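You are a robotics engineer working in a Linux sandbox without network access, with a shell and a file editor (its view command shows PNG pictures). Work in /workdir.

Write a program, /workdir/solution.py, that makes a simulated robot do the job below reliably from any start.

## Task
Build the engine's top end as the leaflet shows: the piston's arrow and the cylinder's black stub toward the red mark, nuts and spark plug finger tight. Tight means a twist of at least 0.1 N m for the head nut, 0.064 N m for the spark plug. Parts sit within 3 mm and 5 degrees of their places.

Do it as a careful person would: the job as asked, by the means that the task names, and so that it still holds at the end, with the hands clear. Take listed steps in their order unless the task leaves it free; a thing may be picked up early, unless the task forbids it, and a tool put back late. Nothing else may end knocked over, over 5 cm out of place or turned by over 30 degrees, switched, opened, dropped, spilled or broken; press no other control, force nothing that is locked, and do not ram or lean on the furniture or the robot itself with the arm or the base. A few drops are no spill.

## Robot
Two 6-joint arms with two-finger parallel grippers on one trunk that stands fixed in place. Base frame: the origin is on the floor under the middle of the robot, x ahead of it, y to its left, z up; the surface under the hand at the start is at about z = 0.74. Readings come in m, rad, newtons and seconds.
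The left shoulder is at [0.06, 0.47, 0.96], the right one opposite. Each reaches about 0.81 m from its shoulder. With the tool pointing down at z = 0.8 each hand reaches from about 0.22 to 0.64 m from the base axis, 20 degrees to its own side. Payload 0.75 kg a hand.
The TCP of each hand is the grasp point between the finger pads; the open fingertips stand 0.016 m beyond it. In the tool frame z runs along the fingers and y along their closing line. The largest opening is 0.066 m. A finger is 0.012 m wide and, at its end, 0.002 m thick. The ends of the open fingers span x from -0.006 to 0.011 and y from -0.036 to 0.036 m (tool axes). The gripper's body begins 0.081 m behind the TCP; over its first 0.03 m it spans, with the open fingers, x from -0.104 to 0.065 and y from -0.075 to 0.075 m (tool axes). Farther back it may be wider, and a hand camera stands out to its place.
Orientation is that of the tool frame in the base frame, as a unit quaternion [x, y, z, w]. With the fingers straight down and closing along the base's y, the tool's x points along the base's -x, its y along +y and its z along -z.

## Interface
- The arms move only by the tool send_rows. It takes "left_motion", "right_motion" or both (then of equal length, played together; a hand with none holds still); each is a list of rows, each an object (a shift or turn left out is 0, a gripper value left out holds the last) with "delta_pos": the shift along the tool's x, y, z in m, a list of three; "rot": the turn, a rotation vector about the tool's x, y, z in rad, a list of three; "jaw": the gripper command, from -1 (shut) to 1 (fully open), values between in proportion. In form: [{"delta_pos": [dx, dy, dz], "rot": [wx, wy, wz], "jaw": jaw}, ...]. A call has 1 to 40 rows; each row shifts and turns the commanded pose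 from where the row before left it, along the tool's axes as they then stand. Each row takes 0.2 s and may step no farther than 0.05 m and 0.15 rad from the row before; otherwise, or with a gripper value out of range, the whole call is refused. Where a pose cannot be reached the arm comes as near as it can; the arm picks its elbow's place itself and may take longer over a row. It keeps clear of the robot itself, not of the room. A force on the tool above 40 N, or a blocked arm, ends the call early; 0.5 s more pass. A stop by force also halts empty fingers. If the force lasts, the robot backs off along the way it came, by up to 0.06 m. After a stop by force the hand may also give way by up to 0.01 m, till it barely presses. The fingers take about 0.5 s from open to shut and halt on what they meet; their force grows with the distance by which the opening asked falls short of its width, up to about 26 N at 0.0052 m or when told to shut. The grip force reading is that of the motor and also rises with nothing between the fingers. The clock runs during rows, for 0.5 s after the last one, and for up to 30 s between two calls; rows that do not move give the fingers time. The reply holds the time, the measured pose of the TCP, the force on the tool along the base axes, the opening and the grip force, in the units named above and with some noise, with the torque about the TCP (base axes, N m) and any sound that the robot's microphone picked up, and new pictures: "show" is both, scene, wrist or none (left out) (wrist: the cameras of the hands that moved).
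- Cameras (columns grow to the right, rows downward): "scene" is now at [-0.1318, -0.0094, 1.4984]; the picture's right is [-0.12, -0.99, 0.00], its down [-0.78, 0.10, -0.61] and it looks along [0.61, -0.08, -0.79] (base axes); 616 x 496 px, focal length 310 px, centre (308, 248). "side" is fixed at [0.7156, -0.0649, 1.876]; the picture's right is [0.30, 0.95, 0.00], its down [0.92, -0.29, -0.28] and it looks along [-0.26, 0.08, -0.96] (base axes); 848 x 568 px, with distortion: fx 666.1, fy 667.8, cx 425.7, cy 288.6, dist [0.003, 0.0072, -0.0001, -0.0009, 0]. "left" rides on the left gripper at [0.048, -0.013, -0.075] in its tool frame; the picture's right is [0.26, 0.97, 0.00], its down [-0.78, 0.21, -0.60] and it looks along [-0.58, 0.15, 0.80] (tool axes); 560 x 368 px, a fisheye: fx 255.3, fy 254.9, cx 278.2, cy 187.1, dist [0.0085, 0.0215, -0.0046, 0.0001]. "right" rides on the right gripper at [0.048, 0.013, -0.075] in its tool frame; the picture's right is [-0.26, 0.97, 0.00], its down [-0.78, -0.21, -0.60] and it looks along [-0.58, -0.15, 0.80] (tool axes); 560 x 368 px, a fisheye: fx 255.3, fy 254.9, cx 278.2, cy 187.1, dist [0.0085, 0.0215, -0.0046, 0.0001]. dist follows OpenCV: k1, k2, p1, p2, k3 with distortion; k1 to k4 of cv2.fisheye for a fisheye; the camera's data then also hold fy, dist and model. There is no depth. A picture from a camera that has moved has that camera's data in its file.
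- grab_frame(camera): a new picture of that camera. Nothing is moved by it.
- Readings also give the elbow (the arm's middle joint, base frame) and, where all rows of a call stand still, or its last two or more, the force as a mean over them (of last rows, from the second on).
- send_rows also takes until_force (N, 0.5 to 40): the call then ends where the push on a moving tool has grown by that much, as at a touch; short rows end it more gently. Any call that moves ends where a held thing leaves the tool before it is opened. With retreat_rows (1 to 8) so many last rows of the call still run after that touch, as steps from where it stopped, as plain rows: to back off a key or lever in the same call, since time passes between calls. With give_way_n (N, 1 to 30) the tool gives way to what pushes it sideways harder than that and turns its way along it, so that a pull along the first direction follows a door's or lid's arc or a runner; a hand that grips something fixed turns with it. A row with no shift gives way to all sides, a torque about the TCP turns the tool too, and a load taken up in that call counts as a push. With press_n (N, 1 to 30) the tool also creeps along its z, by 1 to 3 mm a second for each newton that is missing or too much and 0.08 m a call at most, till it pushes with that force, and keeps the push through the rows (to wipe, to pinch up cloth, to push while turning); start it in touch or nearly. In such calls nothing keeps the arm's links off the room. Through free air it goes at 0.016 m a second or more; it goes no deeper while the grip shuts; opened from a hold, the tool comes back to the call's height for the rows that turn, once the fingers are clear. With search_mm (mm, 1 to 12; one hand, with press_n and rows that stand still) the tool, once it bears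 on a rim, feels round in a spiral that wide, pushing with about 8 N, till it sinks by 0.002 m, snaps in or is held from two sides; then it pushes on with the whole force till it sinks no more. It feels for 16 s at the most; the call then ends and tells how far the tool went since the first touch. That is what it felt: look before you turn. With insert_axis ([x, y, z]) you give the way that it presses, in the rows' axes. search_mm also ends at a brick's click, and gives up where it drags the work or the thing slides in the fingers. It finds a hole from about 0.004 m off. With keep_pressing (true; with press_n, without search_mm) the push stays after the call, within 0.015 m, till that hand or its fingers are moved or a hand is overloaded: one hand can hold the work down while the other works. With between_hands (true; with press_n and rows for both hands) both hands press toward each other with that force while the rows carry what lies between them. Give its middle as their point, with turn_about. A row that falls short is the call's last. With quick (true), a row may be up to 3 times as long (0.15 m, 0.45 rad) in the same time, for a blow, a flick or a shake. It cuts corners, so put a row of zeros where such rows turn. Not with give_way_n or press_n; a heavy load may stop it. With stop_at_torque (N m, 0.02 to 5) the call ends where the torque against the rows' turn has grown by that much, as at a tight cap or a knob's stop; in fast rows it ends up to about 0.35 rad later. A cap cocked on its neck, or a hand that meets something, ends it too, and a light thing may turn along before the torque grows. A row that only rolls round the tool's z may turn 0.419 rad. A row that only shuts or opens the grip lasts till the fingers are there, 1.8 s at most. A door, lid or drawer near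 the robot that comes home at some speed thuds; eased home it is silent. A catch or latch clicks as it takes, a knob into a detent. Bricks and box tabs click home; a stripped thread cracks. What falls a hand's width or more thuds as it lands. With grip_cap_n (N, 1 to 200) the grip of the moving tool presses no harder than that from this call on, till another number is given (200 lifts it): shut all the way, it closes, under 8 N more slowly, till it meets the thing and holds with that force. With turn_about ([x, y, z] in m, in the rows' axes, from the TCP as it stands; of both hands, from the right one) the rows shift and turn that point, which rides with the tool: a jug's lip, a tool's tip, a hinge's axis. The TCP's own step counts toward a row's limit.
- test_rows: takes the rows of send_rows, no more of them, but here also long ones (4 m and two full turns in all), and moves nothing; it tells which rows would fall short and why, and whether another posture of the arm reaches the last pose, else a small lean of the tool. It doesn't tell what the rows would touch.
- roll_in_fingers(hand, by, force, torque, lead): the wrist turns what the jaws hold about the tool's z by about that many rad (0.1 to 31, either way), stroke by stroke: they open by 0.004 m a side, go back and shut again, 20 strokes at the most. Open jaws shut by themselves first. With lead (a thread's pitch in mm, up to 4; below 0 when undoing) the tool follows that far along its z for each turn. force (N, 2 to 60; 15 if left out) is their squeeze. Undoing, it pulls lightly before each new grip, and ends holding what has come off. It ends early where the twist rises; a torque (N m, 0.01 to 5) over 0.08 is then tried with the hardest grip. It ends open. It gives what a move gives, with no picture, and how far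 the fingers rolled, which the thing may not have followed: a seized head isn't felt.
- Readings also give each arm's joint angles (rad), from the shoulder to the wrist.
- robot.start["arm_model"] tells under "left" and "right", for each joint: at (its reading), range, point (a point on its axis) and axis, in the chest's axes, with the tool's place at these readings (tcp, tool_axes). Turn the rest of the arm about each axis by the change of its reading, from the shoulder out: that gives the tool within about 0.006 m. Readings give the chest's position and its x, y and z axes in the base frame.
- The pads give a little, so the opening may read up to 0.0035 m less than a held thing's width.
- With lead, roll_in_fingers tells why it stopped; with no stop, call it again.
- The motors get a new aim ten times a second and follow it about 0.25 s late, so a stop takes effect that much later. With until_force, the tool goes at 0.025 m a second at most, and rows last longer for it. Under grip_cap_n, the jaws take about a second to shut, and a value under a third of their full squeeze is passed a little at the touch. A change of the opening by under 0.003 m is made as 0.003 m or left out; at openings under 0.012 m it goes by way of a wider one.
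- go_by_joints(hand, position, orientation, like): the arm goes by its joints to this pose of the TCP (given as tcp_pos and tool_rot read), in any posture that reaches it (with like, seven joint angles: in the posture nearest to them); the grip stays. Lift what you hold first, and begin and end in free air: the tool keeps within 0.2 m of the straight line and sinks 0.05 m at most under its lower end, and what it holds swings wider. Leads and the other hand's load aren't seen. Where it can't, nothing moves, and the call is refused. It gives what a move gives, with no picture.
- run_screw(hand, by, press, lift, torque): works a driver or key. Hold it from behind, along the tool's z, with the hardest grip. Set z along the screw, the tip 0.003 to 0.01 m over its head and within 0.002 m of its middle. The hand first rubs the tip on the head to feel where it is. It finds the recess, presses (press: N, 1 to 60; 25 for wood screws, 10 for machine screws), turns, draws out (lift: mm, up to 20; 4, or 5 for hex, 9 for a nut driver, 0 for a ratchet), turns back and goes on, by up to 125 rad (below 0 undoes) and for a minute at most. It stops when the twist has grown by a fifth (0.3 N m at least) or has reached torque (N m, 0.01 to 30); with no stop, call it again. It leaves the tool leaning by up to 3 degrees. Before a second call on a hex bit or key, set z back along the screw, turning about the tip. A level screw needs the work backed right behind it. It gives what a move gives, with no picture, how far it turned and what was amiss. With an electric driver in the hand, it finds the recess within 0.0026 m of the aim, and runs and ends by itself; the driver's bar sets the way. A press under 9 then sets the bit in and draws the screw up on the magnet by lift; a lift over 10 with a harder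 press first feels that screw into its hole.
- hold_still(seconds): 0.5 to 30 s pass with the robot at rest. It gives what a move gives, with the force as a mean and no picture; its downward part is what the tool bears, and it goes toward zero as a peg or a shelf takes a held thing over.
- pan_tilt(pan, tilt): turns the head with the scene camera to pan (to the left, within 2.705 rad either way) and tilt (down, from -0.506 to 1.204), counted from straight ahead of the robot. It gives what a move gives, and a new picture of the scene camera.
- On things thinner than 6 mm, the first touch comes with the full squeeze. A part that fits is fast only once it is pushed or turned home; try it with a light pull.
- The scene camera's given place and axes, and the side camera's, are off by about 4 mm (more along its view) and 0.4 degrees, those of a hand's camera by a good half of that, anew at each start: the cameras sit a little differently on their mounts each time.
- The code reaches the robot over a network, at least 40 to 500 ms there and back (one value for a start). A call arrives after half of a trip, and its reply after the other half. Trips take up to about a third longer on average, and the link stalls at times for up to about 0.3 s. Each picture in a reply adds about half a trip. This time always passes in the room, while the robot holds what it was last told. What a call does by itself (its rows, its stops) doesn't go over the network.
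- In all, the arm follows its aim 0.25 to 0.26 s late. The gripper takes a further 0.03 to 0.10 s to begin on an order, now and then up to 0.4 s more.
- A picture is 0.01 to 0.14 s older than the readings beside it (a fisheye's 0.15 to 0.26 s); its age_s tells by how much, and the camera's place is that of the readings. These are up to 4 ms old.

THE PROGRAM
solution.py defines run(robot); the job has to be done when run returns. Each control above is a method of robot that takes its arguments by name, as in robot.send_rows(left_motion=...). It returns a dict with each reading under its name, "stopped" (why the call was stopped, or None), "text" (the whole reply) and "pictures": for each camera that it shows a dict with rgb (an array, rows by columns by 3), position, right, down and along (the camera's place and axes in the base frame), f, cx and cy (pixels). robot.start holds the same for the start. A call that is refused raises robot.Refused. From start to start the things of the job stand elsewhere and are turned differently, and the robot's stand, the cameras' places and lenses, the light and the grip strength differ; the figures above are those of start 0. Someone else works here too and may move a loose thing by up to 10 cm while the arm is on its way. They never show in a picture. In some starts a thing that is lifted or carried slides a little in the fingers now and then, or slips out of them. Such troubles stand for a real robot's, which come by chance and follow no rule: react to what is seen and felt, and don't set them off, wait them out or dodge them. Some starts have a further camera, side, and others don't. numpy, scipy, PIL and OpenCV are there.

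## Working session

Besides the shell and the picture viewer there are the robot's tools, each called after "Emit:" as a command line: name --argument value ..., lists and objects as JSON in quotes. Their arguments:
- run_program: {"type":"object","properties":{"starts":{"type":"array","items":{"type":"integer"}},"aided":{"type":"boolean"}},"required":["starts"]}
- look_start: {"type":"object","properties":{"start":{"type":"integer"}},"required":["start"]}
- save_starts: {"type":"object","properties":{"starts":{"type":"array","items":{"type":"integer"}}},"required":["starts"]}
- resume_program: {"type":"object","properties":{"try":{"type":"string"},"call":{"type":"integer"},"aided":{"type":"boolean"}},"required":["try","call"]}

Start 0 reads:
t: 0.0
left_tcp_pos: [0.3406, 0.0985, 1.0311]
left_tool_rot: [0.001, 1.0, 0.005, -0.004]
left_contact_force: [0.4, -0.7, -0.5]
left_ft_torque: [0.05, 0.01, 0.01]
left_grip_width: 0.066
left_gripper_force: 0.2
left_joint angles: [0.923, 0.387, 0.0, 1.133, 0.0, 1.635, 0.922]
left_elbow: [0.162, 0.3361, 1.2152]
right_tcp_pos: [0.3616, -0.2101, 1.0316]
right_tool_rot: [-0.001, 1.0, -0.004, -0.003]
right_contact_force: [0.4, 0.4, 0.1]
right_ft_torque: [0.02, 0.0, -0.02]
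right_grip_width: 0.066
right_gripper_force: 0.0
right_joint angles: [0.712, 0.141, 0.0, 1.489, 0.0, 1.524, 0.71]
right_elbow: [0.1362, -0.404, 1.2491]
chest position: [0.0003, 0.0001, 0.9601]
chest axes: [[1.0, 0.0, 0.0], [0.0, 1.0, 0.0], [0.0, 0.0, 1.0]]
head pan, tilt: [-0.124, 0.909]
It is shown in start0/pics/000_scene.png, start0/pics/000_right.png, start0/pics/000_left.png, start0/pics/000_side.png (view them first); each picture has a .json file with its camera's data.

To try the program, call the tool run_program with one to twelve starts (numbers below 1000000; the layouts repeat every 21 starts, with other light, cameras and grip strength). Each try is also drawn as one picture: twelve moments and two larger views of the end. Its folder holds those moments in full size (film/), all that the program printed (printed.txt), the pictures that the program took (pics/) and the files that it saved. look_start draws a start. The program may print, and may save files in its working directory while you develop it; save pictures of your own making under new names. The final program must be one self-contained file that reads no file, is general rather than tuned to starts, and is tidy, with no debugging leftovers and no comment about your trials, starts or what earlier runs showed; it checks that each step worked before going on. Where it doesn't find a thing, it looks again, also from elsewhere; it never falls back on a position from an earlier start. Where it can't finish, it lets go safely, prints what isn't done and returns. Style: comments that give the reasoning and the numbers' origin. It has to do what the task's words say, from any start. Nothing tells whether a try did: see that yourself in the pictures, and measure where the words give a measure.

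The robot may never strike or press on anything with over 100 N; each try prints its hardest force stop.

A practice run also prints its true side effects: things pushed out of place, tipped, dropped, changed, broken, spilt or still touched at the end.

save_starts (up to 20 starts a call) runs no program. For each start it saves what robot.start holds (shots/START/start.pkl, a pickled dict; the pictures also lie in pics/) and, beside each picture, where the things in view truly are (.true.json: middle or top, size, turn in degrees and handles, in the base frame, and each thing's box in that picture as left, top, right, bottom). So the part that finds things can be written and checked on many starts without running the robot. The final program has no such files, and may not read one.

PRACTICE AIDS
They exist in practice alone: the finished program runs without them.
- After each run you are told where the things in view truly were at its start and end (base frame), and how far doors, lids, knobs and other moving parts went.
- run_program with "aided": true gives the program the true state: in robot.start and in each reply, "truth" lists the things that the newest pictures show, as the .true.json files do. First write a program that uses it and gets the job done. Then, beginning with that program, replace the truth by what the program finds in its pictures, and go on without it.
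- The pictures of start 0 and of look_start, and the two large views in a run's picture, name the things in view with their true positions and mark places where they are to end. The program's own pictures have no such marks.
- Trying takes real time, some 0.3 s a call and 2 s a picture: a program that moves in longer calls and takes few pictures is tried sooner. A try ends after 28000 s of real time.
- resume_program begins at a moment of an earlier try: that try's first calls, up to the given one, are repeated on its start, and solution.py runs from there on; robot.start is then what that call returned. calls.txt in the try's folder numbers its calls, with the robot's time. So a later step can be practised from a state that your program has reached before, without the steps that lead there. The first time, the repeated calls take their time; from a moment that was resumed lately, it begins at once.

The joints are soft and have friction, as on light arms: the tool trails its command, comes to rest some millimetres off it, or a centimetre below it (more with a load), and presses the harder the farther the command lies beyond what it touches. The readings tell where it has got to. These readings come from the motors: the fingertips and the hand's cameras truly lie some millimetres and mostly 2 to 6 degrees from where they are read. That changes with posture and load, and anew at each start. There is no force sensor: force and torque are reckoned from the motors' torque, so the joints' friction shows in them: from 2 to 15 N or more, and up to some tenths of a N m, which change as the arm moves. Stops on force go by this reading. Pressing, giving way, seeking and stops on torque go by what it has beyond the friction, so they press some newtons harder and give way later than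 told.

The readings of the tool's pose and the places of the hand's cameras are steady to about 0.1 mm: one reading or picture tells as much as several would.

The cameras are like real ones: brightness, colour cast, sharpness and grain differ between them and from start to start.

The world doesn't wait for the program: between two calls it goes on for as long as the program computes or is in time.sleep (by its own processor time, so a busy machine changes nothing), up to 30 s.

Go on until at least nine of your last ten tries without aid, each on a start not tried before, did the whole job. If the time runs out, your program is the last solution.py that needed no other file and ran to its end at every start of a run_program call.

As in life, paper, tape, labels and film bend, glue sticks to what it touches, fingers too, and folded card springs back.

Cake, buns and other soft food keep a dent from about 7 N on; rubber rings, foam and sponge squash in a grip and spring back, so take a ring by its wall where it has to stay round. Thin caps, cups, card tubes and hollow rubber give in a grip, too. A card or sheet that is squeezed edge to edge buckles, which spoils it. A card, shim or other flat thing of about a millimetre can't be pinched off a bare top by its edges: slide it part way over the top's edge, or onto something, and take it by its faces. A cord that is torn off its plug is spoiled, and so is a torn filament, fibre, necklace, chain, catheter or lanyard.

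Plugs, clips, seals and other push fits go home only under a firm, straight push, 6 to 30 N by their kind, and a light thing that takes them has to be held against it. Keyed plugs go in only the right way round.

```bash
cd /workdir; ls -laR . | head -50; cat start0/pics/*.json; nproc; free -g; python3 -c "import cv2, scipy, numpy; print(cv2.__version__, scipy.__version__, numpy.__version__)"; python3 --version
```

```text
.:
total 16
drwxr-xr-x  4 agent agent 4096 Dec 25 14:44 .
drwxr-xr-x 22 root  root  4096 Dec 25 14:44 ..
drwxr-xr-x  2 agent agent 4096 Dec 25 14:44 pics
drwxr-xr-x  3 agent agent 4096 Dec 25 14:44 start0

./pics:
total 8
drwxr-xr-x 2 agent agent 4096 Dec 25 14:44 .
drwxr-xr-x 4 agent agent 4096 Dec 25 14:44 ..

./start0:
total 12
drwxr-xr-x 3 agent agent 4096 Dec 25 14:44 .
drwxr-xr-x 4 agent agent 4096 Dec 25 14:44 ..
drwxr-xr-x 2 agent agent 4096 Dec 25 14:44 pics

./start0/pics:
total 1548
drwxr-xr-x 2 agent agent   4096 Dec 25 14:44 .
drwxr-xr-x 3 agent agent   4096 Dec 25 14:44 ..
-rw-r--r-- 1 agent agent    273 Jan  1  1970 000_left.json
-rw-r--r-- 1 agent agent 282680 Jan  1  1970 000_left.png
-rw-r--r-- 1 agent agent    276 Jan  1  1970 000_right.json
-rw-r--r-- 1 agent agent 247410 Jan  1  1970 000_right.png
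-rw-r--r-- 1 agent agent    201 Jan  1  1970 000_scene.json
-rw-r--r-- 1 agent agent 384513 Jan  1  1970 000_scene.png
-rw-r--r-- 1 agent agent    275 Jan  1  1970 000_side.json
-rw-r--r-- 1 agent agent 636906 Jan  1  1970 000_side.png
{"position": [0.2931, 0.0846, 1.1065], "right": [-0.254, 0.9671, 0.0119], "down": [0.7804, 0.1977, 0.5932], "along": [0.5714, 0.1601, -0.8049], "f": 255.3, "cx": 278.2, "cy": 187.1, "fy": 254.9, "dist": [0.0085, 0.0215, -0.0046, 0.0001], "model": "fisheye", "age_s": 0.196}{"position": [0.3142, -0.1965, 1.1064], "right": [0.2554, 0.9668, -0.0085], "down": [0.7802, -0.2009, 0.5924], "along": [0.571, -0.1579, -0.8057], "f": 255.3, "cx": 278.2, "cy": 187.1, "fy": 254.9, "dist": [0.0085, 0.0215, -0.0046, 0.0001], "model": "fisheye", "age_s": 0.198}{"position": [-0.1318, -0.0094, 1.4984], "right": [-0.1239, -0.9923, 0.0], "down": [-0.7828, 0.0978, -0.6145], "along": [0.6098, -0.0762, -0.7889], "f": 309.8, "cx": 308.0, "cy": 248.0, "age_s": 0.029}{"position": [0.7156, -0.0649, 1.876], "right": [0.3013, 0.9535, 0.0], "down": [0.9162, -0.2895, -0.2772], "along": [-0.2643, 0.0835, -0.9608], "f": 666.1, "cx": 425.7, "cy": 288.6, "fy": 667.8, "dist": [0.003, 0.0072, -0.0001, -0.0009, 0], "model": "radial", "age_s": 0.029}2
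               total        used        free      shared  buff/cache   available
Mem:               3           0           3           0           0           3
Swap:              0           0           0
4.12.0 1.16.1 2.3.5
Python 3.13.15
```

View /workdir/start0/pics/000_scene.png

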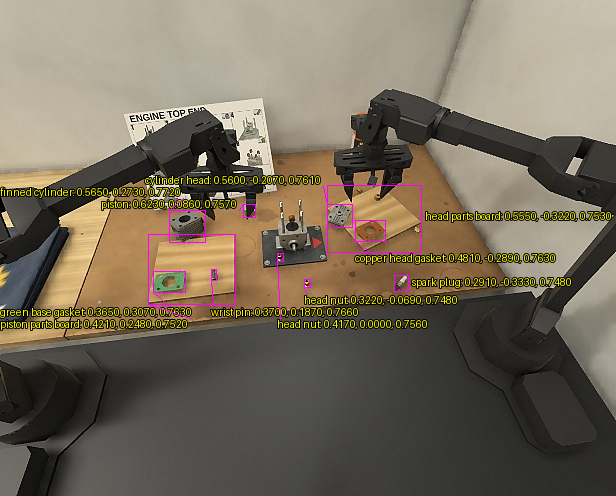

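View /workdir/start0/pics/000_right.png

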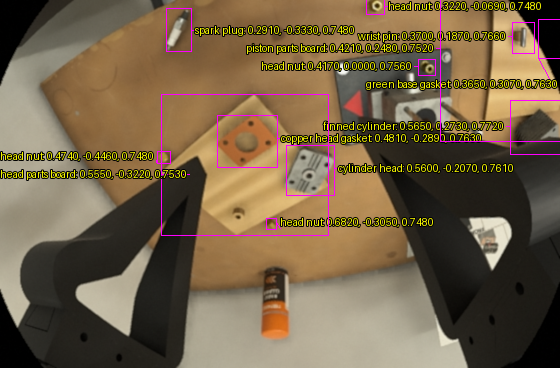

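View /workdir/start0/pics/000_left.png

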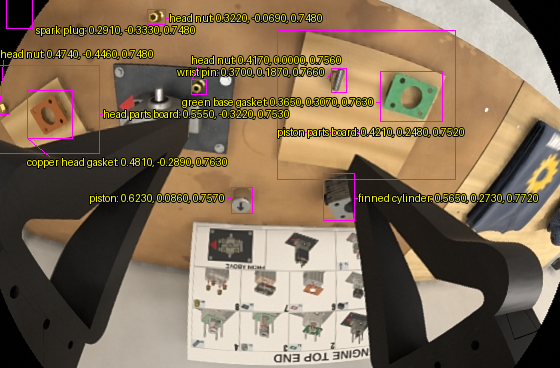

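View /workdir/start0/pics/000_side.png

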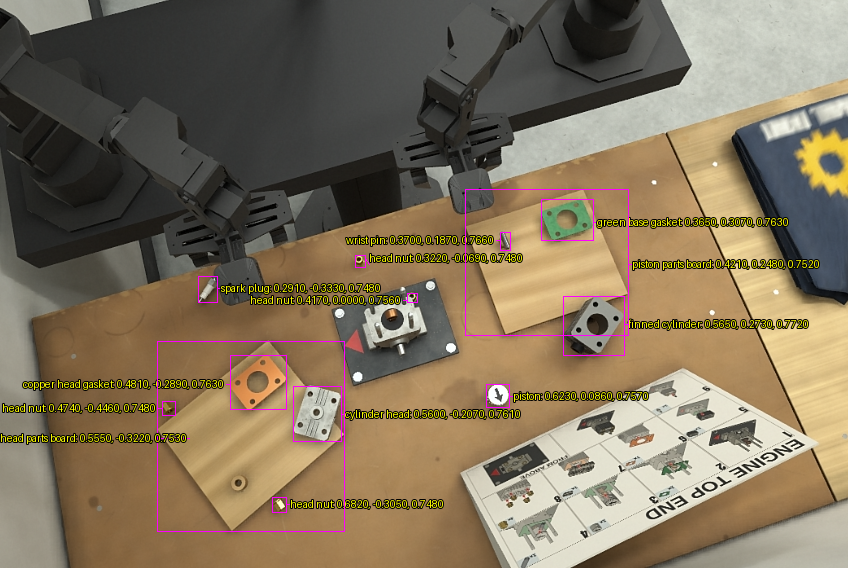

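Emit:
save_starts --starts '[0,1,2,3,4,5,6,7,8,9,10,11,12,13,14,15,16,17,18,19]'

```text
shots/0: start.pkl, pics/000_scene.true.json, pics/000_right.true.json, pics/000_left.true.json, pics/000_side.true.json
shots/1: start.pkl, pics/000_scene.true.json, pics/000_right.true.json, pics/000_left.true.json, pics/000_side.true.json
shots/2: start.pkl, pics/000_scene.true.json, pics/000_right.true.json, pics/000_left.true.json, pics/000_side.true.json
shots/3: start.pkl, pics/000_scene.true.json, pics/000_right.true.json, pics/000_left.true.json, pics/000_side.true.json
shots/4: start.pkl, pics/000_scene.true.json, pics/000_right.true.json, pics/000_left.true.json, pics/000_side.true.json
shots/5: start.pkl, pics/000_scene.true.json, pics/000_right.true.json, pics/000_left.true.json, pics/000_side.true.json
shots/6: start.pkl, pics/000_scene.true.json, pics/000_right.true.json, pics/000_left.true.json, pics/000_side.true.json
shots/7: start.pkl, pics/000_scene.true.json, pics/000_right.true.json, pics/000_left.true.json, pics/000_side.true.json
shots/8: start.pkl, pics/000_scene.true.json, pics/000_right.true.json, pics/000_left.true.json, pics/000_side.true.json
shots/9: start.pkl, pics/000_scene.true.json, pics/000_right.true.json, pics/000_left.true.json, pics/000_side.true.json
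shots/10: start.pkl, pics/000_scene.true.json, pics/000_right.true.json, pics/000_left.true.json, pics/000_side.true.json
shots/11: start.pkl, pics/000_scene.true.json, pics/000_right.true.json, pics/000_left.true.json, pics/000_side.true.json
shots/12: start.pkl, pics/000_scene.true.json, pics/000_right.true.json, pics/000_left.true.json, pics/000_side.true.json
shots/13: start.pkl, pics/000_scene.true.json, pics/000_right.true.json, pics/000_left.true.json, pics/000_side.true.json
shots/14: start.pkl, pics/000_scene.true.json, pics/000_right.true.json, pics/000_left.true.json, pics/000_side.true.json
shots/15: start.pkl, pics/000_scene.true.json, pics/000_right.true.json, pics/000_left.true.json, pics/000_side.true.json
shots/16: start.pkl, pics/000_scene.true.json, pics/000_right.true.json, pics/000_left.true.json, pics/000_side.true.json
shots/17: start.pkl, pics/000_scene.true.json, pics/000_right.true.json, pics/000_left.true.json, pics/000_side.true.json
shots/18: start.pkl, pics/000_scene.true.json, pics/000_right.true.json, pics/000_left.true.json, pics/000_side.true.json
shots/19: start.pkl, pics/000_scene.true.json, pics/000_right.true.json, pics/000_left.true.json, pics/000_side.true.json
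```

```bash
cd /workdir; ls shots/0 shots/0/pics; cat shots/0/pics/000_side.true.json; echo; python3 -c "
import pickle
d=pickle.load(open('shots/0/start.pkl','rb'))
for k,v in d.items():
    if k=='pictures':
        for c,p in v.items(): print(c,{a:(b if a!='rgb' else b.shape) for a,b in p.items()})
    else: print(k,':',v)
"
```

```text
shots/0:
pics
start.pkl

shots/0/pics:
000_left.json
000_left.png
000_left.true.json
000_right.json
000_right.png
000_right.true.json
000_scene.json
000_scene.png
000_scene.true.json
000_side.json
000_side.png
000_side.true.json
{"time_s": 0.0, "things": [{"name": "piston", "centre": [0.623, 0.086, 0.757], "size": [0.036, 0.036, 0.034], "yaw": 2.0, "tilt": 0, "foot_top_z": [0.74, 0.774], "box": [486, 384, 509, 407]}, {"name": "wrist pin", "centre": [0.37, 0.187, 0.766], "size": [0.01, 0.01, 0.032], "yaw": -89.0, "tilt": 90, "foot_top_z": [0.761, 0.771], "box": [500, 232, 510, 250]}, {"name": "green base gasket", "centre": [0.365, 0.307, 0.763], "size": [0.08, 0.058, 0.002], "yaw": -89.0, "tilt": 0, "foot_top_z": [0.762, 0.763], "box": [541, 199, 593, 240]}, {"name": "finned cylinder", "centre": [0.565, 0.273, 0.772], "size": [0.09, 0.058, 0.054], "yaw": -53.0, "tilt": 7, "foot_top_z": [0.739, 0.805], "box": [563, 296, 624, 355]}, {"name": "copper head gasket", "centre": [0.481, -0.289, 0.763], "size": [0.08, 0.058, 0.002], "yaw": -67.0, "tilt": 0, "foot_top_z": [0.762, 0.763], "box": [230, 355, 286, 409]}, {"name": "cylinder head", "centre": [0.56, -0.207, 0.761], "size": [0.08, 0.058, 0.022], "yaw": -33.0, "tilt": 0, "foot_top_z": [0.75, 0.772], "box": [293, 386, 341, 441]}, {"name": "head nut", "centre": [0.322, -0.069, 0.748], "size": [0.017, 0.015, 0.016], "yaw": 29.0, "tilt": 0, "foot_top_z": [0.74, 0.756], "box": [355, 255, 365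, 267]}, {"name": "head nut", "centre": [0.682, -0.305, 0.748], "size": [0.017, 0.015, 0.016], "yaw": -70.0, "tilt": 90, "foot_top_z": [0.736, 0.759], "box": [272, 497, 286, 512]}, {"name": "head nut", "centre": [0.417, 0.0, 0.756], "size": [0.017, 0.015, 0.016], "yaw": 157.0, "tilt": 0, "foot_top_z": [0.748, 0.764], "box": [407, 293, 417, 302]}, {"name": "head nut", "centre": [0.474, -0.446, 0.748], "size": [0.017, 0.015, 0.016], "yaw": -158.0, "tilt": 98, "foot_top_z": [0.738, 0.757], "box": [162, 401, 175, 415]}, {"name": "spark plug", "centre": [0.291, -0.333, 0.748], "size": [0.016, 0.018, 0.063], "yaw": -49.0, "tilt": 90, "foot_top_z": [0.74, 0.756], "box": [198, 276, 217, 302]}, {"name": "piston parts board", "centre": [0.421, 0.248, 0.752], "size": [0.23, 0.21, 0.024], "yaw": -89.0, "tilt": 0, "foot_top_z": [0.74, 0.763], "box": [465, 189, 628, 335]}, {"name": "head parts board", "centre": [0.555, -0.322, 0.753], "size": [0.23, 0.21, 0.026], "yaw": -67.0, "tilt": 0, "foot_top_z": [0.74, 0.766], "box": [157, 341, 344, 531]}]}
stopped : None
text : t: 0.0
left_tcp_pos: [0.3406, 0.0985, 1.0311]
left_tool_rot: [0.001, 1.0, 0.005, -0.004]
left_contact_force: [0.4, -0.7, -0.5]
left_ft_torque: [0.05, 0.01, 0.01]
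left_grip_width: 0.066
left_gripper_force: 0.2
left_joint angles: [0.923, 0.387, 0.0, 1.133, 0.0, 1.635, 0.922]
left_elbow: [0.162, 0.3361, 1.2152]
right_tcp_pos: [0.3616, -0.2101, 1.0316]
right_tool_rot: [-0.001, 1.0, -0.004, -0.003]
right_contact_force: [0.4, 0.4, 0.1]
right_ft_torque: [0.02, 0.0, -0.02]
right_grip_width: 0.066
right_gripper_force: 0.0
right_joint angles: [0.712, 0.141, 0.0, 1.489, 0.0, 1.524, 0.71]
right_elbow: [0.1362, -0.404, 1.2491]
chest position: [0.0003, 0.0001, 0.9601]
chest axes: [[1.0, 0.0, 0.0], [0.0, 1.0, 0.0], [0.0, 0.0, 1.0]]
head pan, tilt: [-0.124, 0.909]
t : 0.0
left_tcp_pos : [0.3406, 0.0985, 1.0311]
left_tool_rot : [0.001, 1.0, 0.005, -0.004]
left_contact_force : [0.4, -0.7, -0.5]
left_ft_torque : [0.05, 0.01, 0.01]
left_grip_width : 0.066
left_gripper_force : 0.2
left_joint angles : [0.923, 0.387, 0.0, 1.133, 0.0, 1.635, 0.922]
left_elbow : [0.162, 0.3361, 1.2152]
right_tcp_pos : [0.3616, -0.2101, 1.0316]
right_tool_rot : [-0.001, 1.0, -0.004, -0.003]
right_contact_force : [0.4, 0.4, 0.1]
right_ft_torque : [0.02, 0.0, -0.02]
right_grip_width : 0.066
right_gripper_force : 0.0
right_joint angles : [0.712, 0.141, 0.0, 1.489, 0.0, 1.524, 0.71]
right_elbow : [0.1362, -0.404, 1.2491]
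chest position : [0.0003, 0.0001, 0.9601]
chest axes : [[1.0, 0.0, 0.0], [0.0, 1.0, 0.0], [0.0, 0.0, 1.0]]
head pan, tilt : [-0.124, 0.909]
scene {'position': array([-0.1318, -0.0094,  1.4984]), 'right': array([-0.1239, -0.9923,  0.    ]), 'down': array([-0.7828,  0.0978, -0.6145]), 'along': array([ 0.6098, -0.0762, -0.7889]), 'f': 309.8, 'cx': 308.0, 'cy': 248.0, 'age_s': 0.029, 'rgb': (496, 616, 3)}
right {'position': array([ 0.3142, -0.1965,  1.1064]), 'right': array([ 0.2554,  0.9668, -0.0085]), 'down': array([ 0.7802, -0.2009,  0.5924]), 'along': array([ 0.571 , -0.1579, -0.8057]), 'f': 255.3, 'cx': 278.2, 'cy': 187.1, 'fy': 254.9, 'dist': array([ 0.0085,  0.0215, -0.0046,  0.0001]), 'model': 'fisheye', 'age_s': 0.198, 'rgb': (368, 560, 3)}
left {'position': array([0.2931, 0.0846, 1.1065]), 'right': array([-0.254 ,  0.9671,  0.0119]), 'down': array([0.7804, 0.1977, 0.5932]), 'along': array([ 0.5714,  0.1601, -0.8049]), 'f': 255.3, 'cx': 278.2, 'cy': 187.1, 'fy': 254.9, 'dist': array([ 0.0085,  0.0215, -0.0046,  0.0001]), 'model': 'fisheye', 'age_s': 0.196, 'rgb': (368, 560, 3)}
side {'position': array([ 0.7156, -0.0649,  1.876 ]), 'right': array([0.3013, 0.9535, 0.    ]), 'down': array([ 0.9162, -0.2895, -0.2772]), 'along': array([-0.2643,  0.0835, -0.9608]), 'f': 666.1, 'cx': 425.7, 'cy': 288.6, 'fy': 667.8, 'dist': array([ 0.003 ,  0.0072, -0.0001, -0.0009,  0.    ]), 'model': 'radial', 'age_s': 0.029, 'rgb': (568, 848, 3)}
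arm_model : {'left': {'at': [0.9238, 0.38711, 0.00017, 1.13202, 0.0007, 1.63468, 0.92153], 'range': [[-3.05433, 3.05433], [-1.81514, 1.22173], [0.0, 0.0], [0.03491, 3.10669], [-3.05433, 3.05433], [-1.8326, 2.19911], [-3.05433, 3.05433]], 'point': [[0.06, 0.47, -0.048], [0.06, 0.47, 0.0], [0.06, 0.47, 0.0], [0.1615, 0.3356, 0.2553], [0.2819, 0.1763, 0.2656], [0.3421, 0.0966, 0.2708], [0.3413, 0.0976, 0.1661]], 'axis': [[0.0, 0.0, -1.0], [0.7979, 0.6028, 0.0], [0.0, 0.0, 0.0], [0.7979, 0.6028, 0.0], [-0.602, 0.7969, -0.0516], [0.7979, 0.6027, -0.0007], [0.008, -0.0094, 0.9999]], 'slides': [False, False, False, False, False, False, False], 'tcp': [0.3406, 0.0985, 0.0711], 'tool_axes': [[-1.0, 0.0014, 0.0072], [0.0015, 1.0, 0.0094], [-0.0072, 0.0094, -0.9999]]}, 'right': {'at': [0.71192, 0.1405, 0.0, 1.48824, -0.00087, 1.5242, 0.71017], 'range': [[-3.05433, 3.05433], [-1.81514, 1.22173], [0.0, 0.0], [0.03491, 3.10669], [-3.05433, 3.05433], [-1.8326, 2.19911], [-3.05433, 3.05433]], 'point': [[0.06, -0.47, -0.0481], [0.06, -0.47, 0.0], [0.06, -0.47, 0.0], [0.1365, -0.404, 0.2887], [0.2876, -0.2736, 0.2771], [0.3632, -0.2084, 0.2713], [0.3624, -0.2092, 0.1666]], 'axis': [[0.0, 0.0, 1.0], [-0.6533, 0.7571, 0.0], [0.0, 0.0, 0.0], [-0.6533, 0.7571, 0.0], [0.7558, 0.6522, -0.0579], [-0.6534, 0.757, -0.0008], [-0.008, -0.008, -0.9999]], 'slides': [False, False, False, False, False, False, False], 'tcp': [0.3617, -0.21, 0.0716], 'tool_axes': [[-1.0, -0.001, 0.0072], [-0.001, 1.0, -0.008], [-0.0072, -0.008, -0.9999]]}}
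```

Emit:
save_starts --starts '[20,21,22,23,24,25,26,27,28,29,30,31,32,33,34,35,36,37,38,39]'

```text
shots/20: start.pkl, pics/000_scene.true.json, pics/000_right.true.json, pics/000_left.true.json, pics/000_side.true.json
shots/21: start.pkl, pics/000_scene.true.json, pics/000_right.true.json, pics/000_left.true.json, pics/000_side.true.json
shots/22: start.pkl, pics/000_scene.true.json, pics/000_right.true.json, pics/000_left.true.json, pics/000_side.true.json
shots/23: start.pkl, pics/000_scene.true.json, pics/000_right.true.json, pics/000_left.true.json, pics/000_side.true.json
shots/24: start.pkl, pics/000_scene.true.json, pics/000_right.true.json, pics/000_left.true.json, pics/000_side.true.json
shots/25: start.pkl, pics/000_scene.true.json, pics/000_right.true.json, pics/000_left.true.json, pics/000_side.true.json
shots/26: start.pkl, pics/000_scene.true.json, pics/000_right.true.json, pics/000_left.true.json, pics/000_side.true.json
shots/27: start.pkl, pics/000_scene.true.json, pics/000_right.true.json, pics/000_left.true.json, pics/000_side.true.json
shots/28: start.pkl, pics/000_scene.true.json, pics/000_right.true.json, pics/000_left.true.json, pics/000_side.true.json
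shots/29: start.pkl, pics/000_scene.true.json, pics/000_right.true.json, pics/000_left.true.json, pics/000_side.true.json
shots/30: start.pkl, pics/000_scene.true.json, pics/000_right.true.json, pics/000_left.true.json, pics/000_side.true.json
shots/31: start.pkl, pics/000_scene.true.json, pics/000_right.true.json, pics/000_left.true.json, pics/000_side.true.json
shots/32: start.pkl, pics/000_scene.true.json, pics/000_right.true.json, pics/000_left.true.json, pics/000_side.true.json
shots/33: start.pkl, pics/000_scene.true.json, pics/000_right.true.json, pics/000_left.true.json, pics/000_side.true.json
shots/34: start.pkl, pics/000_scene.true.json, pics/000_right.true.json, pics/000_left.true.json, pics/000_side.true.json
shots/35: start.pkl, pics/000_scene.true.json, pics/000_right.true.json, pics/000_left.true.json, pics/000_side.true.json
shots/36: start.pkl, pics/000_scene.true.json, pics/000_right.true.json, pics/000_left.true.json, pics/000_side.true.json
shots/37: start.pkl, pics/000_scene.true.json, pics/000_right.true.json, pics/000_left.true.json, pics/000_side.true.json
shots/38: start.pkl, pics/000_scene.true.json, pics/000_right.true.json, pics/000_left.true.json, pics/000_side.true.json
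shots/39: start.pkl, pics/000_scene.true.json, pics/000_right.true.json, pics/000_left.true.json, pics/000_side.true.json
```

```bash
cd /workdir; mkdir -p dev view; cat > dev/summ.py <<'E'
import pickle, json, glob, numpy as np
for s in range(0,24):
    d=pickle.load(open(f'shots/{s}/start.pkl','rb'))
    th={}
    for f in glob.glob(f'shots/{s}/pics/*.true.json'):
        for t in json.load(open(f))['things']:
            th[(t['name'],tuple(t['centre']))]=t
    print(s, list(d['pictures']), 'sh', d['arm_model']['left']['point'][1], d['chest position'], d['head pan, tilt'])
    ab={'piston':'P','wrist pin':'pin','green base gasket':'G','finned cylinder':'Cyl','copper head gasket':'Cu','cylinder head':'H','head nut':'n','spark plug':'SP','piston parts board':'B1','head parts board':'B2'}
    print('   ',' '.join(f"{ab.get(t['name'],t['name'])}({t['centre'][0]:.2f},{t['centre'][1]:.2f},{t['foot_top_z'][0]:.3f},y{t['yaw']:.0f},t{t['tilt']})" for k,t in sorted(th.items())))
E
python3 dev/summ.py
```

```text
0 ['scene', 'right', 'left', 'side'] sh [0.06, 0.47, 0.0] [0.0003, 0.0001, 0.9601] [-0.124, 0.909]
    Cu(0.48,-0.29,0.762,y-67,t0) H(0.56,-0.21,0.750,y-33,t0) Cyl(0.56,0.27,0.739,y-53,t7) G(0.36,0.31,0.762,y-89,t0) n(0.32,-0.07,0.740,y29,t0) n(0.42,0.00,0.748,y157,t0) n(0.47,-0.45,0.738,y-158,t98) n(0.68,-0.30,0.736,y-70,t90) B2(0.56,-0.32,0.740,y-67,t0) P(0.62,0.09,0.740,y2,t0) B1(0.42,0.25,0.740,y-89,t0) SP(0.29,-0.33,0.740,y-49,t90) pin(0.37,0.19,0.761,y-89,t90)
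1 ['scene', 'right', 'left', 'side'] sh [0.06, 0.47, 0.0] [0.0001, 0.0001, 0.9599] [-0.127, 0.785]
    Cu(0.38,-0.25,0.762,y-91,t0) H(0.65,-0.36,0.740,y68,t0) Cyl(0.55,0.24,0.750,y-28,t0) G(0.41,0.33,0.762,y-113,t0) n(0.28,-0.27,0.740,y51,t0) n(0.30,-0.45,0.740,y-94,t0) n(0.32,-0.12,0.740,y32,t0) n(0.34,-0.49,0.740,y68,t0) B2(0.44,-0.31,0.740,y-91,t0) P(0.38,-0.06,0.738,y-133,t14) B1(0.43,0.25,0.740,y-113,t0) SP(0.44,-0.15,0.735,y119,t79) pin(0.36,0.22,0.761,y-113,t90)
2 ['scene', 'right', 'left', 'side'] sh [0.06, 0.47, 0.0] [-0.0002, 0.0001, 0.9599] [0.14, 0.794]
    Cu(0.57,-0.24,0.762,y-87,t0) H(0.70,-0.28,0.750,y141,t0) Cyl(0.47,0.11,0.750,y-12,t0) G(0.49,0.28,0.762,y-102,t0) n(0.39,-0.11,0.740,y85,t0) n(0.40,-0.05,0.740,y133,t0) n(0.49,-0.31,0.740,y67,t0) n(0.64,-0.36,0.750,y143,t0) P(0.43,0.03,0.740,y-112,t0) B1(0.53,0.21,0.740,y-102,t0) SP(0.47,-0.08,0.736,y-44,t90) pin(0.47,0.16,0.761,y-102,t90)
3 ['scene', 'right', 'left', 'side'] sh [0.06, 0.47, 0.0] [0.0, 0.0, 0.96] [0.086, 0.887]
    Cu(0.42,-0.29,0.762,y-89,t0) H(0.52,-0.26,0.750,y143,t0) Cyl(0.54,0.14,0.750,y56,t0) G(0.45,0.25,0.762,y-105,t0) n(0.33,-0.32,0.740,y-118,t0) n(0.37,-0.02,0.740,y20,t0) n(0.53,-0.38,0.750,y19,t0) n(0.66,-0.22,0.740,y166,t0) B2(0.48,-0.35,0.740,y-89,t0) P(0.42,-0.13,0.740,y60,t0) B1(0.49,0.17,0.740,y-105,t0) SP(0.48,-0.36,0.750,y-163,t90) pin(0.42,0.13,0.761,y-105,t90)
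4 ['scene', 'right', 'left', 'side'] sh [0.06, 0.47, 0.0] [-0.0, 0.0001, 0.9599] [-0.002, 0.941]
    Cu(0.45,-0.33,0.762,y-88,t0) H(0.56,-0.27,0.750,y-32,t0) Cyl(0.35,0.18,0.740,y63,t0) G(0.47,0.24,0.762,y-68,t0) n(0.35,-0.28,0.740,y51,t0) n(0.58,-0.40,0.750,y111,t0) n(0.61,-0.44,0.750,y76,t0) n(0.73,-0.27,0.740,y116,t0) B2(0.50,-0.38,0.740,y-88,t0) P(0.37,-0.12,0.740,y-145,t0) B1(0.55,0.21,0.740,y-68,t0) SP(0.33,-0.22,0.740,y-133,t90) pin(0.52,0.13,0.761,y-68,t90)
5 ['scene', 'right', 'left', 'side'] sh [0.06, 0.47, 0.0] [0.0002, 0.0, 0.9601] [-0.017, 0.974]
    Cu(0.43,-0.24,0.762,y-92,t0) H(0.31,-0.24,0.740,y65,t0) Cyl(0.58,0.10,0.738,y3,t10) G(0.39,0.27,0.762,y-90,t0) n(0.35,-0.14,0.740,y-14,t0) n(0.41,-0.51,0.740,y-86,t0) n(0.44,-0.49,0.740,y167,t0) n(0.46,-0.42,0.750,y-65,t0) B2(0.48,-0.31,0.740,y-92,t0) P(0.40,0.38,0.740,y-17,t0) B1(0.45,0.21,0.740,y-90,t0) SP(0.59,-0.43,0.740,y54,t90) pin(0.40,0.15,0.761,y-90,t90)
6 ['scene', 'right', 'left', 'side'] sh [0.06, 0.47, 0.0] [-0.0, -0.0001, 0.9601] [-0.155, 0.791]
    Cu(0.39,-0.24,0.762,y-90,t0) H(0.35,-0.52,0.740,y175,t0) Cyl(0.53,0.38,0.739,y165,t8) G(0.43,0.28,0.762,y-83,t0) n(0.30,-0.25,0.740,y-165,t0) n(0.36,-0.14,0.740,y66,t0) n(0.52,-0.19,0.750,y4,t0) n(0.71,-0.31,0.740,y145,t0) B2(0.45,-0.30,0.740,y-90,t0) P(0.34,-0.07,0.740,y66,t0) B1(0.49,0.23,0.740,y-83,t0) SP(0.58,-0.40,0.740,y118,t90) pin(0.45,0.16,0.761,y-83,t90)
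7 ['scene', 'right', 'left', 'side'] sh [0.06, 0.47, 0.0] [-0.0001, -0.0, 0.9601] [0.141, 0.742]
    Cu(0.40,-0.24,0.762,y-88,t0) H(0.61,-0.01,0.740,y-79,t0) Cyl(0.55,0.30,0.750,y-70,t0) G(0.45,0.28,0.762,y-96,t0) n(0.31,-0.26,0.740,y13,t0) n(0.32,-0.01,0.740,y-36,t0) n(0.34,-0.07,0.740,y-107,t0) n(0.56,-0.31,0.750,y92,t0) B2(0.45,-0.30,0.740,y-88,t0) P(0.44,0.20,0.750,y-170,t0) B1(0.50,0.22,0.740,y-96,t0) SP(0.60,-0.33,0.740,y85,t90) pin(0.44,0.17,0.761,y-96,t90)
8 ['scene', 'right', 'left', 'side'] sh [0.06, 0.47, 0.0] [0.0002, -0.0001, 0.9599] [-0.126, 0.951]
    Cu(0.39,-0.34,0.762,y-90,t0) H(0.40,-0.14,0.748,y92,t0) Cyl(0.55,0.03,0.739,y-69,t9) folded blue t-shirt(0.48,0.70,0.756,y-89,t0) folded blue t-shirt(0.49,0.69,0.736,y-91,t0) G(0.37,0.22,0.762,y-93,t0) n(0.28,-0.33,0.740,y-8,t0) n(0.30,-0.46,0.740,y-99,t0) n(0.54,-0.46,0.750,y-133,t0) B2(0.45,-0.40,0.740,y-90,t0) P(0.47,-0.06,0.748,y83,t0) B1(0.42,0.15,0.740,y-93,t0) SP(0.58,-0.41,0.740,y68,t90) pin(0.37,0.10,0.761,y-93,t90)
9 ['scene', 'right', 'left', 'side'] sh [0.06, 0.47, 0.0] [0.0, 0.0, 0.96] [-0.147, 1.1]
    Cu(0.39,-0.24,0.762,y-90,t0) H(0.35,-0.43,0.740,y155,t11) Cyl(0.33,0.05,0.740,y57,t0) G(0.39,0.28,0.762,y-85,t0) n(0.36,-0.12,0.740,y53,t0) n(0.50,-0.09,0.748,y-39,t0) n(0.55,-0.48,0.740,y-142,t0) n(0.58,-0.34,0.740,y-132,t0) B2(0.45,-0.30,0.740,y-90,t0) P(0.52,0.26,0.750,y-165,t0) B1(0.45,0.23,0.740,y-85,t0) SP(0.54,-0.39,0.750,y172,t90) pin(0.40,0.16,0.761,y-85,t90)
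10 ['scene', 'right', 'left', 'side'] sh [0.06, 0.47, 0.0] [-0.0, -0.0001, 0.9598] [-0.166, 0.906]
    Cu(0.39,-0.34,0.762,y-90,t0) H(0.47,-0.56,0.740,y4,t0) Cyl(0.57,0.10,0.738,y-25,t9) G(0.41,0.21,0.762,y-112,t0) n(0.29,-0.46,0.740,y-69,t0) n(0.29,-0.36,0.740,y50,t0) n(0.36,-0.24,0.740,y100,t0) n(0.57,-0.42,0.736,y-88,t90) B2(0.45,-0.40,0.740,y-90,t0) P(0.63,-0.06,0.740,y34,t0) B1(0.44,0.13,0.740,y-112,t0) SP(0.49,-0.26,0.740,y-174,t90) pin(0.37,0.09,0.761,y-112,t90)
11 ['scene', 'right', 'left', 'side'] sh [0.06, 0.47, 0.0] [0.0, -0.0, 0.9601] [-0.093, 1.018]
    Cu(0.50,-0.22,0.762,y-87,t0) H(0.50,-0.49,0.740,y-62,t0) Cyl(0.31,0.21,0.740,y75,t0) G(0.46,0.32,0.762,y-105,t0) n(0.30,-0.10,0.740,y80,t0) n(0.34,-0.05,0.740,y-22,t0) n(0.38,-0.17,0.740,y163,t0) n(0.40,0.01,0.748,y166,t0) B2(0.56,-0.28,0.740,y-87,t0) P(0.61,0.25,0.750,y72,t0) B1(0.50,0.24,0.740,y-105,t0) SP(0.41,-0.47,0.740,y-64,t90) pin(0.43,0.20,0.761,y-105,t90)
12 ['scene', 'right', 'left', 'side'] sh [0.06, 0.47, 0.0] [0.0001, -0.0002, 0.9599] [-0.089, 1.068]
    Cu(0.48,-0.36,0.762,y-104,t0) H(0.56,-0.43,0.750,y-125,t0) Cyl(0.48,0.27,0.740,y-107,t10) folded blue t-shirt(0.48,0.70,0.756,y-89,t0) folded blue t-shirt(0.49,0.69,0.736,y-91,t0) G(0.36,0.21,0.762,y-96,t0) n(0.36,-0.32,0.740,y78,t0) n(0.42,-0.30,0.740,y-106,t90) n(0.51,-0.57,0.740,y156,t90) n(0.54,-0.20,0.740,y-180,t0) B2(0.52,-0.43,0.740,y-104,t0) P(0.28,0.04,0.737,y90,t25) B1(0.41,0.15,0.740,y-96,t0) SP(0.50,-0.28,0.740,y34,t90) pin(0.35,0.09,0.761,y-96,t90)
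13 ['scene', 'right', 'left', 'side'] sh [0.06, 0.47, 0.0] [0.0001, 0.0, 0.96] [-0.164, 0.956]
    Cu(0.47,-0.22,0.762,y-80,t0) H(0.31,-0.15,0.740,y102,t0) Cyl(0.32,0.03,0.740,y98,t0) G(0.41,0.30,0.762,y-95,t0) n(0.29,-0.47,0.740,y121,t0) n(0.37,-0.27,0.740,y-37,t0) n(0.37,-0.17,0.740,y30,t0) n(0.47,-0.42,0.736,y0,t90) B2(0.53,-0.27,0.740,y-80,t0) P(0.54,0.07,0.740,y78,t0) B1(0.46,0.24,0.740,y-95,t0) SP(0.59,-0.40,0.733,y-66,t95) pin(0.41,0.18,0.761,y-95,t90)
14 ['scene', 'right', 'left', 'side'] sh [0.06, 0.47, 0.0] [-0.0001, 0.0, 0.9599] [-0.157, 0.946]
    Cu(0.37,-0.34,0.762,y-75,t0) H(0.52,-0.32,0.750,y-128,t0) Cyl(0.32,-0.02,0.740,y-106,t0) G(0.36,0.24,0.762,y-84,t0) n(0.31,-0.13,0.740,y76,t0) n(0.32,-0.19,0.740,y76,t0) n(0.36,-0.42,0.750,y176,t0) n(0.41,-0.53,0.736,y18,t90) B2(0.44,-0.39,0.740,y-75,t0) P(0.47,0.09,0.750,y84,t0) B1(0.42,0.19,0.740,y-84,t0) SP(0.35,-0.12,0.740,y88,t90) pin(0.38,0.12,0.761,y-84,t90)
15 ['scene', 'right', 'left', 'side'] sh [0.06, 0.47, 0.0] [0.0001, -0.0002, 0.9599] [-0.349, 1.058]
    Cu(0.39,-0.26,0.762,y-94,t0) H(0.40,-0.36,0.750,y-90,t0) Cyl(0.32,0.12,0.740,y128,t0) folded blue t-shirt(0.48,0.75,0.756,y-89,t0) folded blue t-shirt(0.49,0.74,0.736,y-91,t0) G(0.49,0.24,0.762,y-93,t0) n(0.46,-0.48,0.740,y-75,t0) n(0.46,-0.42,0.750,y176,t0) n(0.60,-0.35,0.740,y22,t0) n(0.60,-0.24,0.740,y-148,t0) B2(0.44,-0.32,0.740,y-94,t0) P(0.40,-0.12,0.748,y-2,t0) SP(0.34,-0.52,0.740,y135,t90) pin(0.49,0.12,0.761,y-93,t90)
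16 ['scene', 'right', 'left', 'side'] sh [0.06, 0.47, 0.0] [-0.0, -0.0001, 0.9601] [-0.351, 1.04]
    Cu(0.39,-0.34,0.762,y-90,t0) H(0.35,-0.57,0.740,y-14,t0) Cyl(0.34,0.11,0.739,y-152,t8) G(0.45,0.23,0.762,y-98,t0) n(0.46,-0.32,0.750,y123,t0) n(0.48,-0.26,0.740,y9,t90) n(0.48,-0.54,0.740,y-28,t0) n(0.54,-0.39,0.750,y-128,t0) B2(0.44,-0.40,0.740,y-90,t0) P(0.60,-0.04,0.740,y131,t0) B1(0.49,0.16,0.740,y-98,t0) SP(0.33,-0.22,0.740,y-10,t90) pin(0.43,0.11,0.761,y-98,t90)
17 ['scene', 'right', 'left', 'side'] sh [0.06, 0.47, 0.0] [0.0003, 0.0001, 0.9599] [-0.162, 0.937]
    Cu(0.58,-0.23,0.762,y-92,t0) H(0.76,-0.25,0.740,y-117,t9) Cyl(0.69,0.21,0.740,y90,t0) G(0.48,0.27,0.762,y-85,t0) n(0.39,-0.14,0.740,y-104,t0) n(0.40,-0.35,0.740,y13,t0) n(0.47,-0.23,0.740,y-114,t0) n(0.52,-0.12,0.748,y-93,t0) B2(0.63,-0.29,0.740,y-92,t0) P(0.43,-0.09,0.740,y19,t0) B1(0.54,0.21,0.740,y-85,t0) SP(0.69,-0.26,0.750,y55,t90) pin(0.49,0.15,0.761,y-85,t90)
18 ['scene', 'right', 'left', 'side'] sh [0.06, 0.47, 0.0] [0.0002, -0.0, 0.96] [-0.258, 0.997]
    Cu(0.49,-0.27,0.762,y-92,t0) H(0.58,-0.09,0.740,y-82,t0) Cyl(0.50,0.25,0.750,y-155,t0) G(0.39,0.30,0.762,y-102,t0) n(0.33,-0.51,0.740,y-27,t0) n(0.49,-0.18,0.740,y-124,t0) n(0.59,-0.30,0.750,y57,t0) n(0.64,-0.36,0.750,y60,t0) B2(0.54,-0.33,0.740,y-92,t0) P(0.32,0.04,0.740,y-50,t0) B1(0.43,0.23,0.740,y-102,t0) SP(0.59,-0.23,0.750,y172,t90) pin(0.36,0.18,0.761,y-102,t90)
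19 ['scene', 'right', 'left', 'side'] sh [0.06, 0.47, 0.0] [-0.0, -0.0001, 0.9599] [-0.103, 0.792]
    Cu(0.53,-0.24,0.762,y-104,t0) H(0.67,-0.21,0.740,y-5,t16) Cyl(0.30,0.19,0.740,y94,t0) G(0.44,0.28,0.762,y-79,t0) n(0.41,-0.26,0.740,y-31,t0) n(0.61,-0.30,0.750,y-114,t0) n(0.63,-0.37,0.750,y135,t0) n(0.67,-0.33,0.750,y149,t0) P(0.45,0.08,0.740,y-95,t0) B1(0.51,0.23,0.740,y-79,t0) SP(0.29,-0.29,0.740,y-162,t90) pin(0.47,0.17,0.761,y-79,t90)
20 ['scene', 'right', 'left', 'side'] sh [0.06, 0.47, 0.0] [0.0, -0.0, 0.96] [-0.096, 0.894]
    Cu(0.47,-0.26,0.762,y-90,t0) H(0.35,-0.47,0.740,y158,t0) Cyl(0.66,0.30,0.739,y-104,t11) G(0.50,0.26,0.762,y-90,t0) n(0.39,-0.26,0.740,y140,t0) n(0.47,-0.35,0.750,y20,t0) n(0.47,-0.14,0.748,y-47,t0) n(0.53,-0.03,0.748,y169,t0) B2(0.53,-0.32,0.740,y-90,t0) P(0.62,-0.17,0.740,y131,t0) B1(0.56,0.20,0.740,y-90,t0) SP(0.52,-0.45,0.736,y104,t90) pin(0.51,0.14,0.761,y-90,t90)
21 ['scene', 'right', 'left', 'side'] sh [0.06, 0.47, 0.0] [0.0, -0.0, 0.9601] [0.079, 0.932]
    Cu(0.48,-0.29,0.762,y-67,t0) H(0.56,-0.21,0.750,y-33,t0) Cyl(0.56,0.27,0.739,y-53,t7) G(0.36,0.31,0.762,y-89,t0) n(0.32,-0.07,0.740,y29,t0) n(0.42,0.00,0.748,y157,t0) n(0.47,-0.45,0.738,y-158,t98) n(0.68,-0.30,0.736,y-70,t90) B2(0.56,-0.32,0.740,y-67,t0) P(0.62,0.09,0.740,y2,t0) B1(0.42,0.25,0.740,y-89,t0) SP(0.29,-0.33,0.740,y-49,t90) pin(0.37,0.19,0.761,y-89,t90)
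22 ['scene', 'right', 'left', 'side'] sh [0.06, 0.47, 0.0] [-0.0, -0.0, 0.96] [-0.119, 0.752]
    Cu(0.38,-0.25,0.762,y-91,t0) H(0.65,-0.36,0.740,y68,t0) Cyl(0.55,0.24,0.750,y-28,t0) G(0.41,0.33,0.762,y-113,t0) n(0.28,-0.27,0.740,y51,t0) n(0.30,-0.45,0.740,y-94,t0) n(0.32,-0.12,0.740,y32,t0) n(0.34,-0.49,0.740,y68,t0) B2(0.44,-0.31,0.740,y-91,t0) P(0.38,-0.06,0.738,y-133,t14) B1(0.43,0.25,0.740,y-113,t0) SP(0.44,-0.15,0.735,y119,t79) pin(0.36,0.22,0.761,y-113,t90)
23 ['scene', 'right', 'left', 'side'] sh [0.06, 0.47, 0.0] [-0.0, 0.0001, 0.96] [-0.073, 0.887]
    Cu(0.57,-0.24,0.762,y-87,t0) H(0.70,-0.28,0.750,y141,t0) Cyl(0.47,0.11,0.750,y-12,t0) G(0.49,0.28,0.762,y-102,t0) n(0.39,-0.11,0.740,y85,t0) n(0.40,-0.05,0.740,y133,t0) n(0.49,-0.31,0.740,y67,t0) n(0.64,-0.36,0.750,y143,t0) B2(0.63,-0.30,0.740,y-87,t0) P(0.43,0.03,0.740,y-112,t0) B1(0.53,0.21,0.740,y-102,t0) SP(0.47,-0.08,0.736,y-44,t90) pin(0.47,0.16,0.761,y-102,t90)
```

```bash
cd /workdir; cat > dev/v.py <<'E'
import sys, cv2, numpy as np
# usage: v.py in out x0 y0 x1 y1 scale [rot]
a=cv2.imread(sys.argv[1]); x0,y0,x1,y1=map(int,sys.argv[3:7]); s=float(sys.argv[7])
b=cv2.resize(a[y0:y1,x0:x1],None,fx=s,fy=s,interpolation=cv2.INTER_CUBIC)
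if len(sys.argv)>8: b=np.rot90(b,int(sys.argv[8]))
cv2.imwrite(sys.argv[2],b)
E
python3 dev/v.py shots/0/pics/000_side.png view/a.png 440 350 848 568 3.5 2
python3 dev/v.py shots/0/pics/000_side.png view/b.png 130 170 660 540 2.6 
```

```text
(no output)
```

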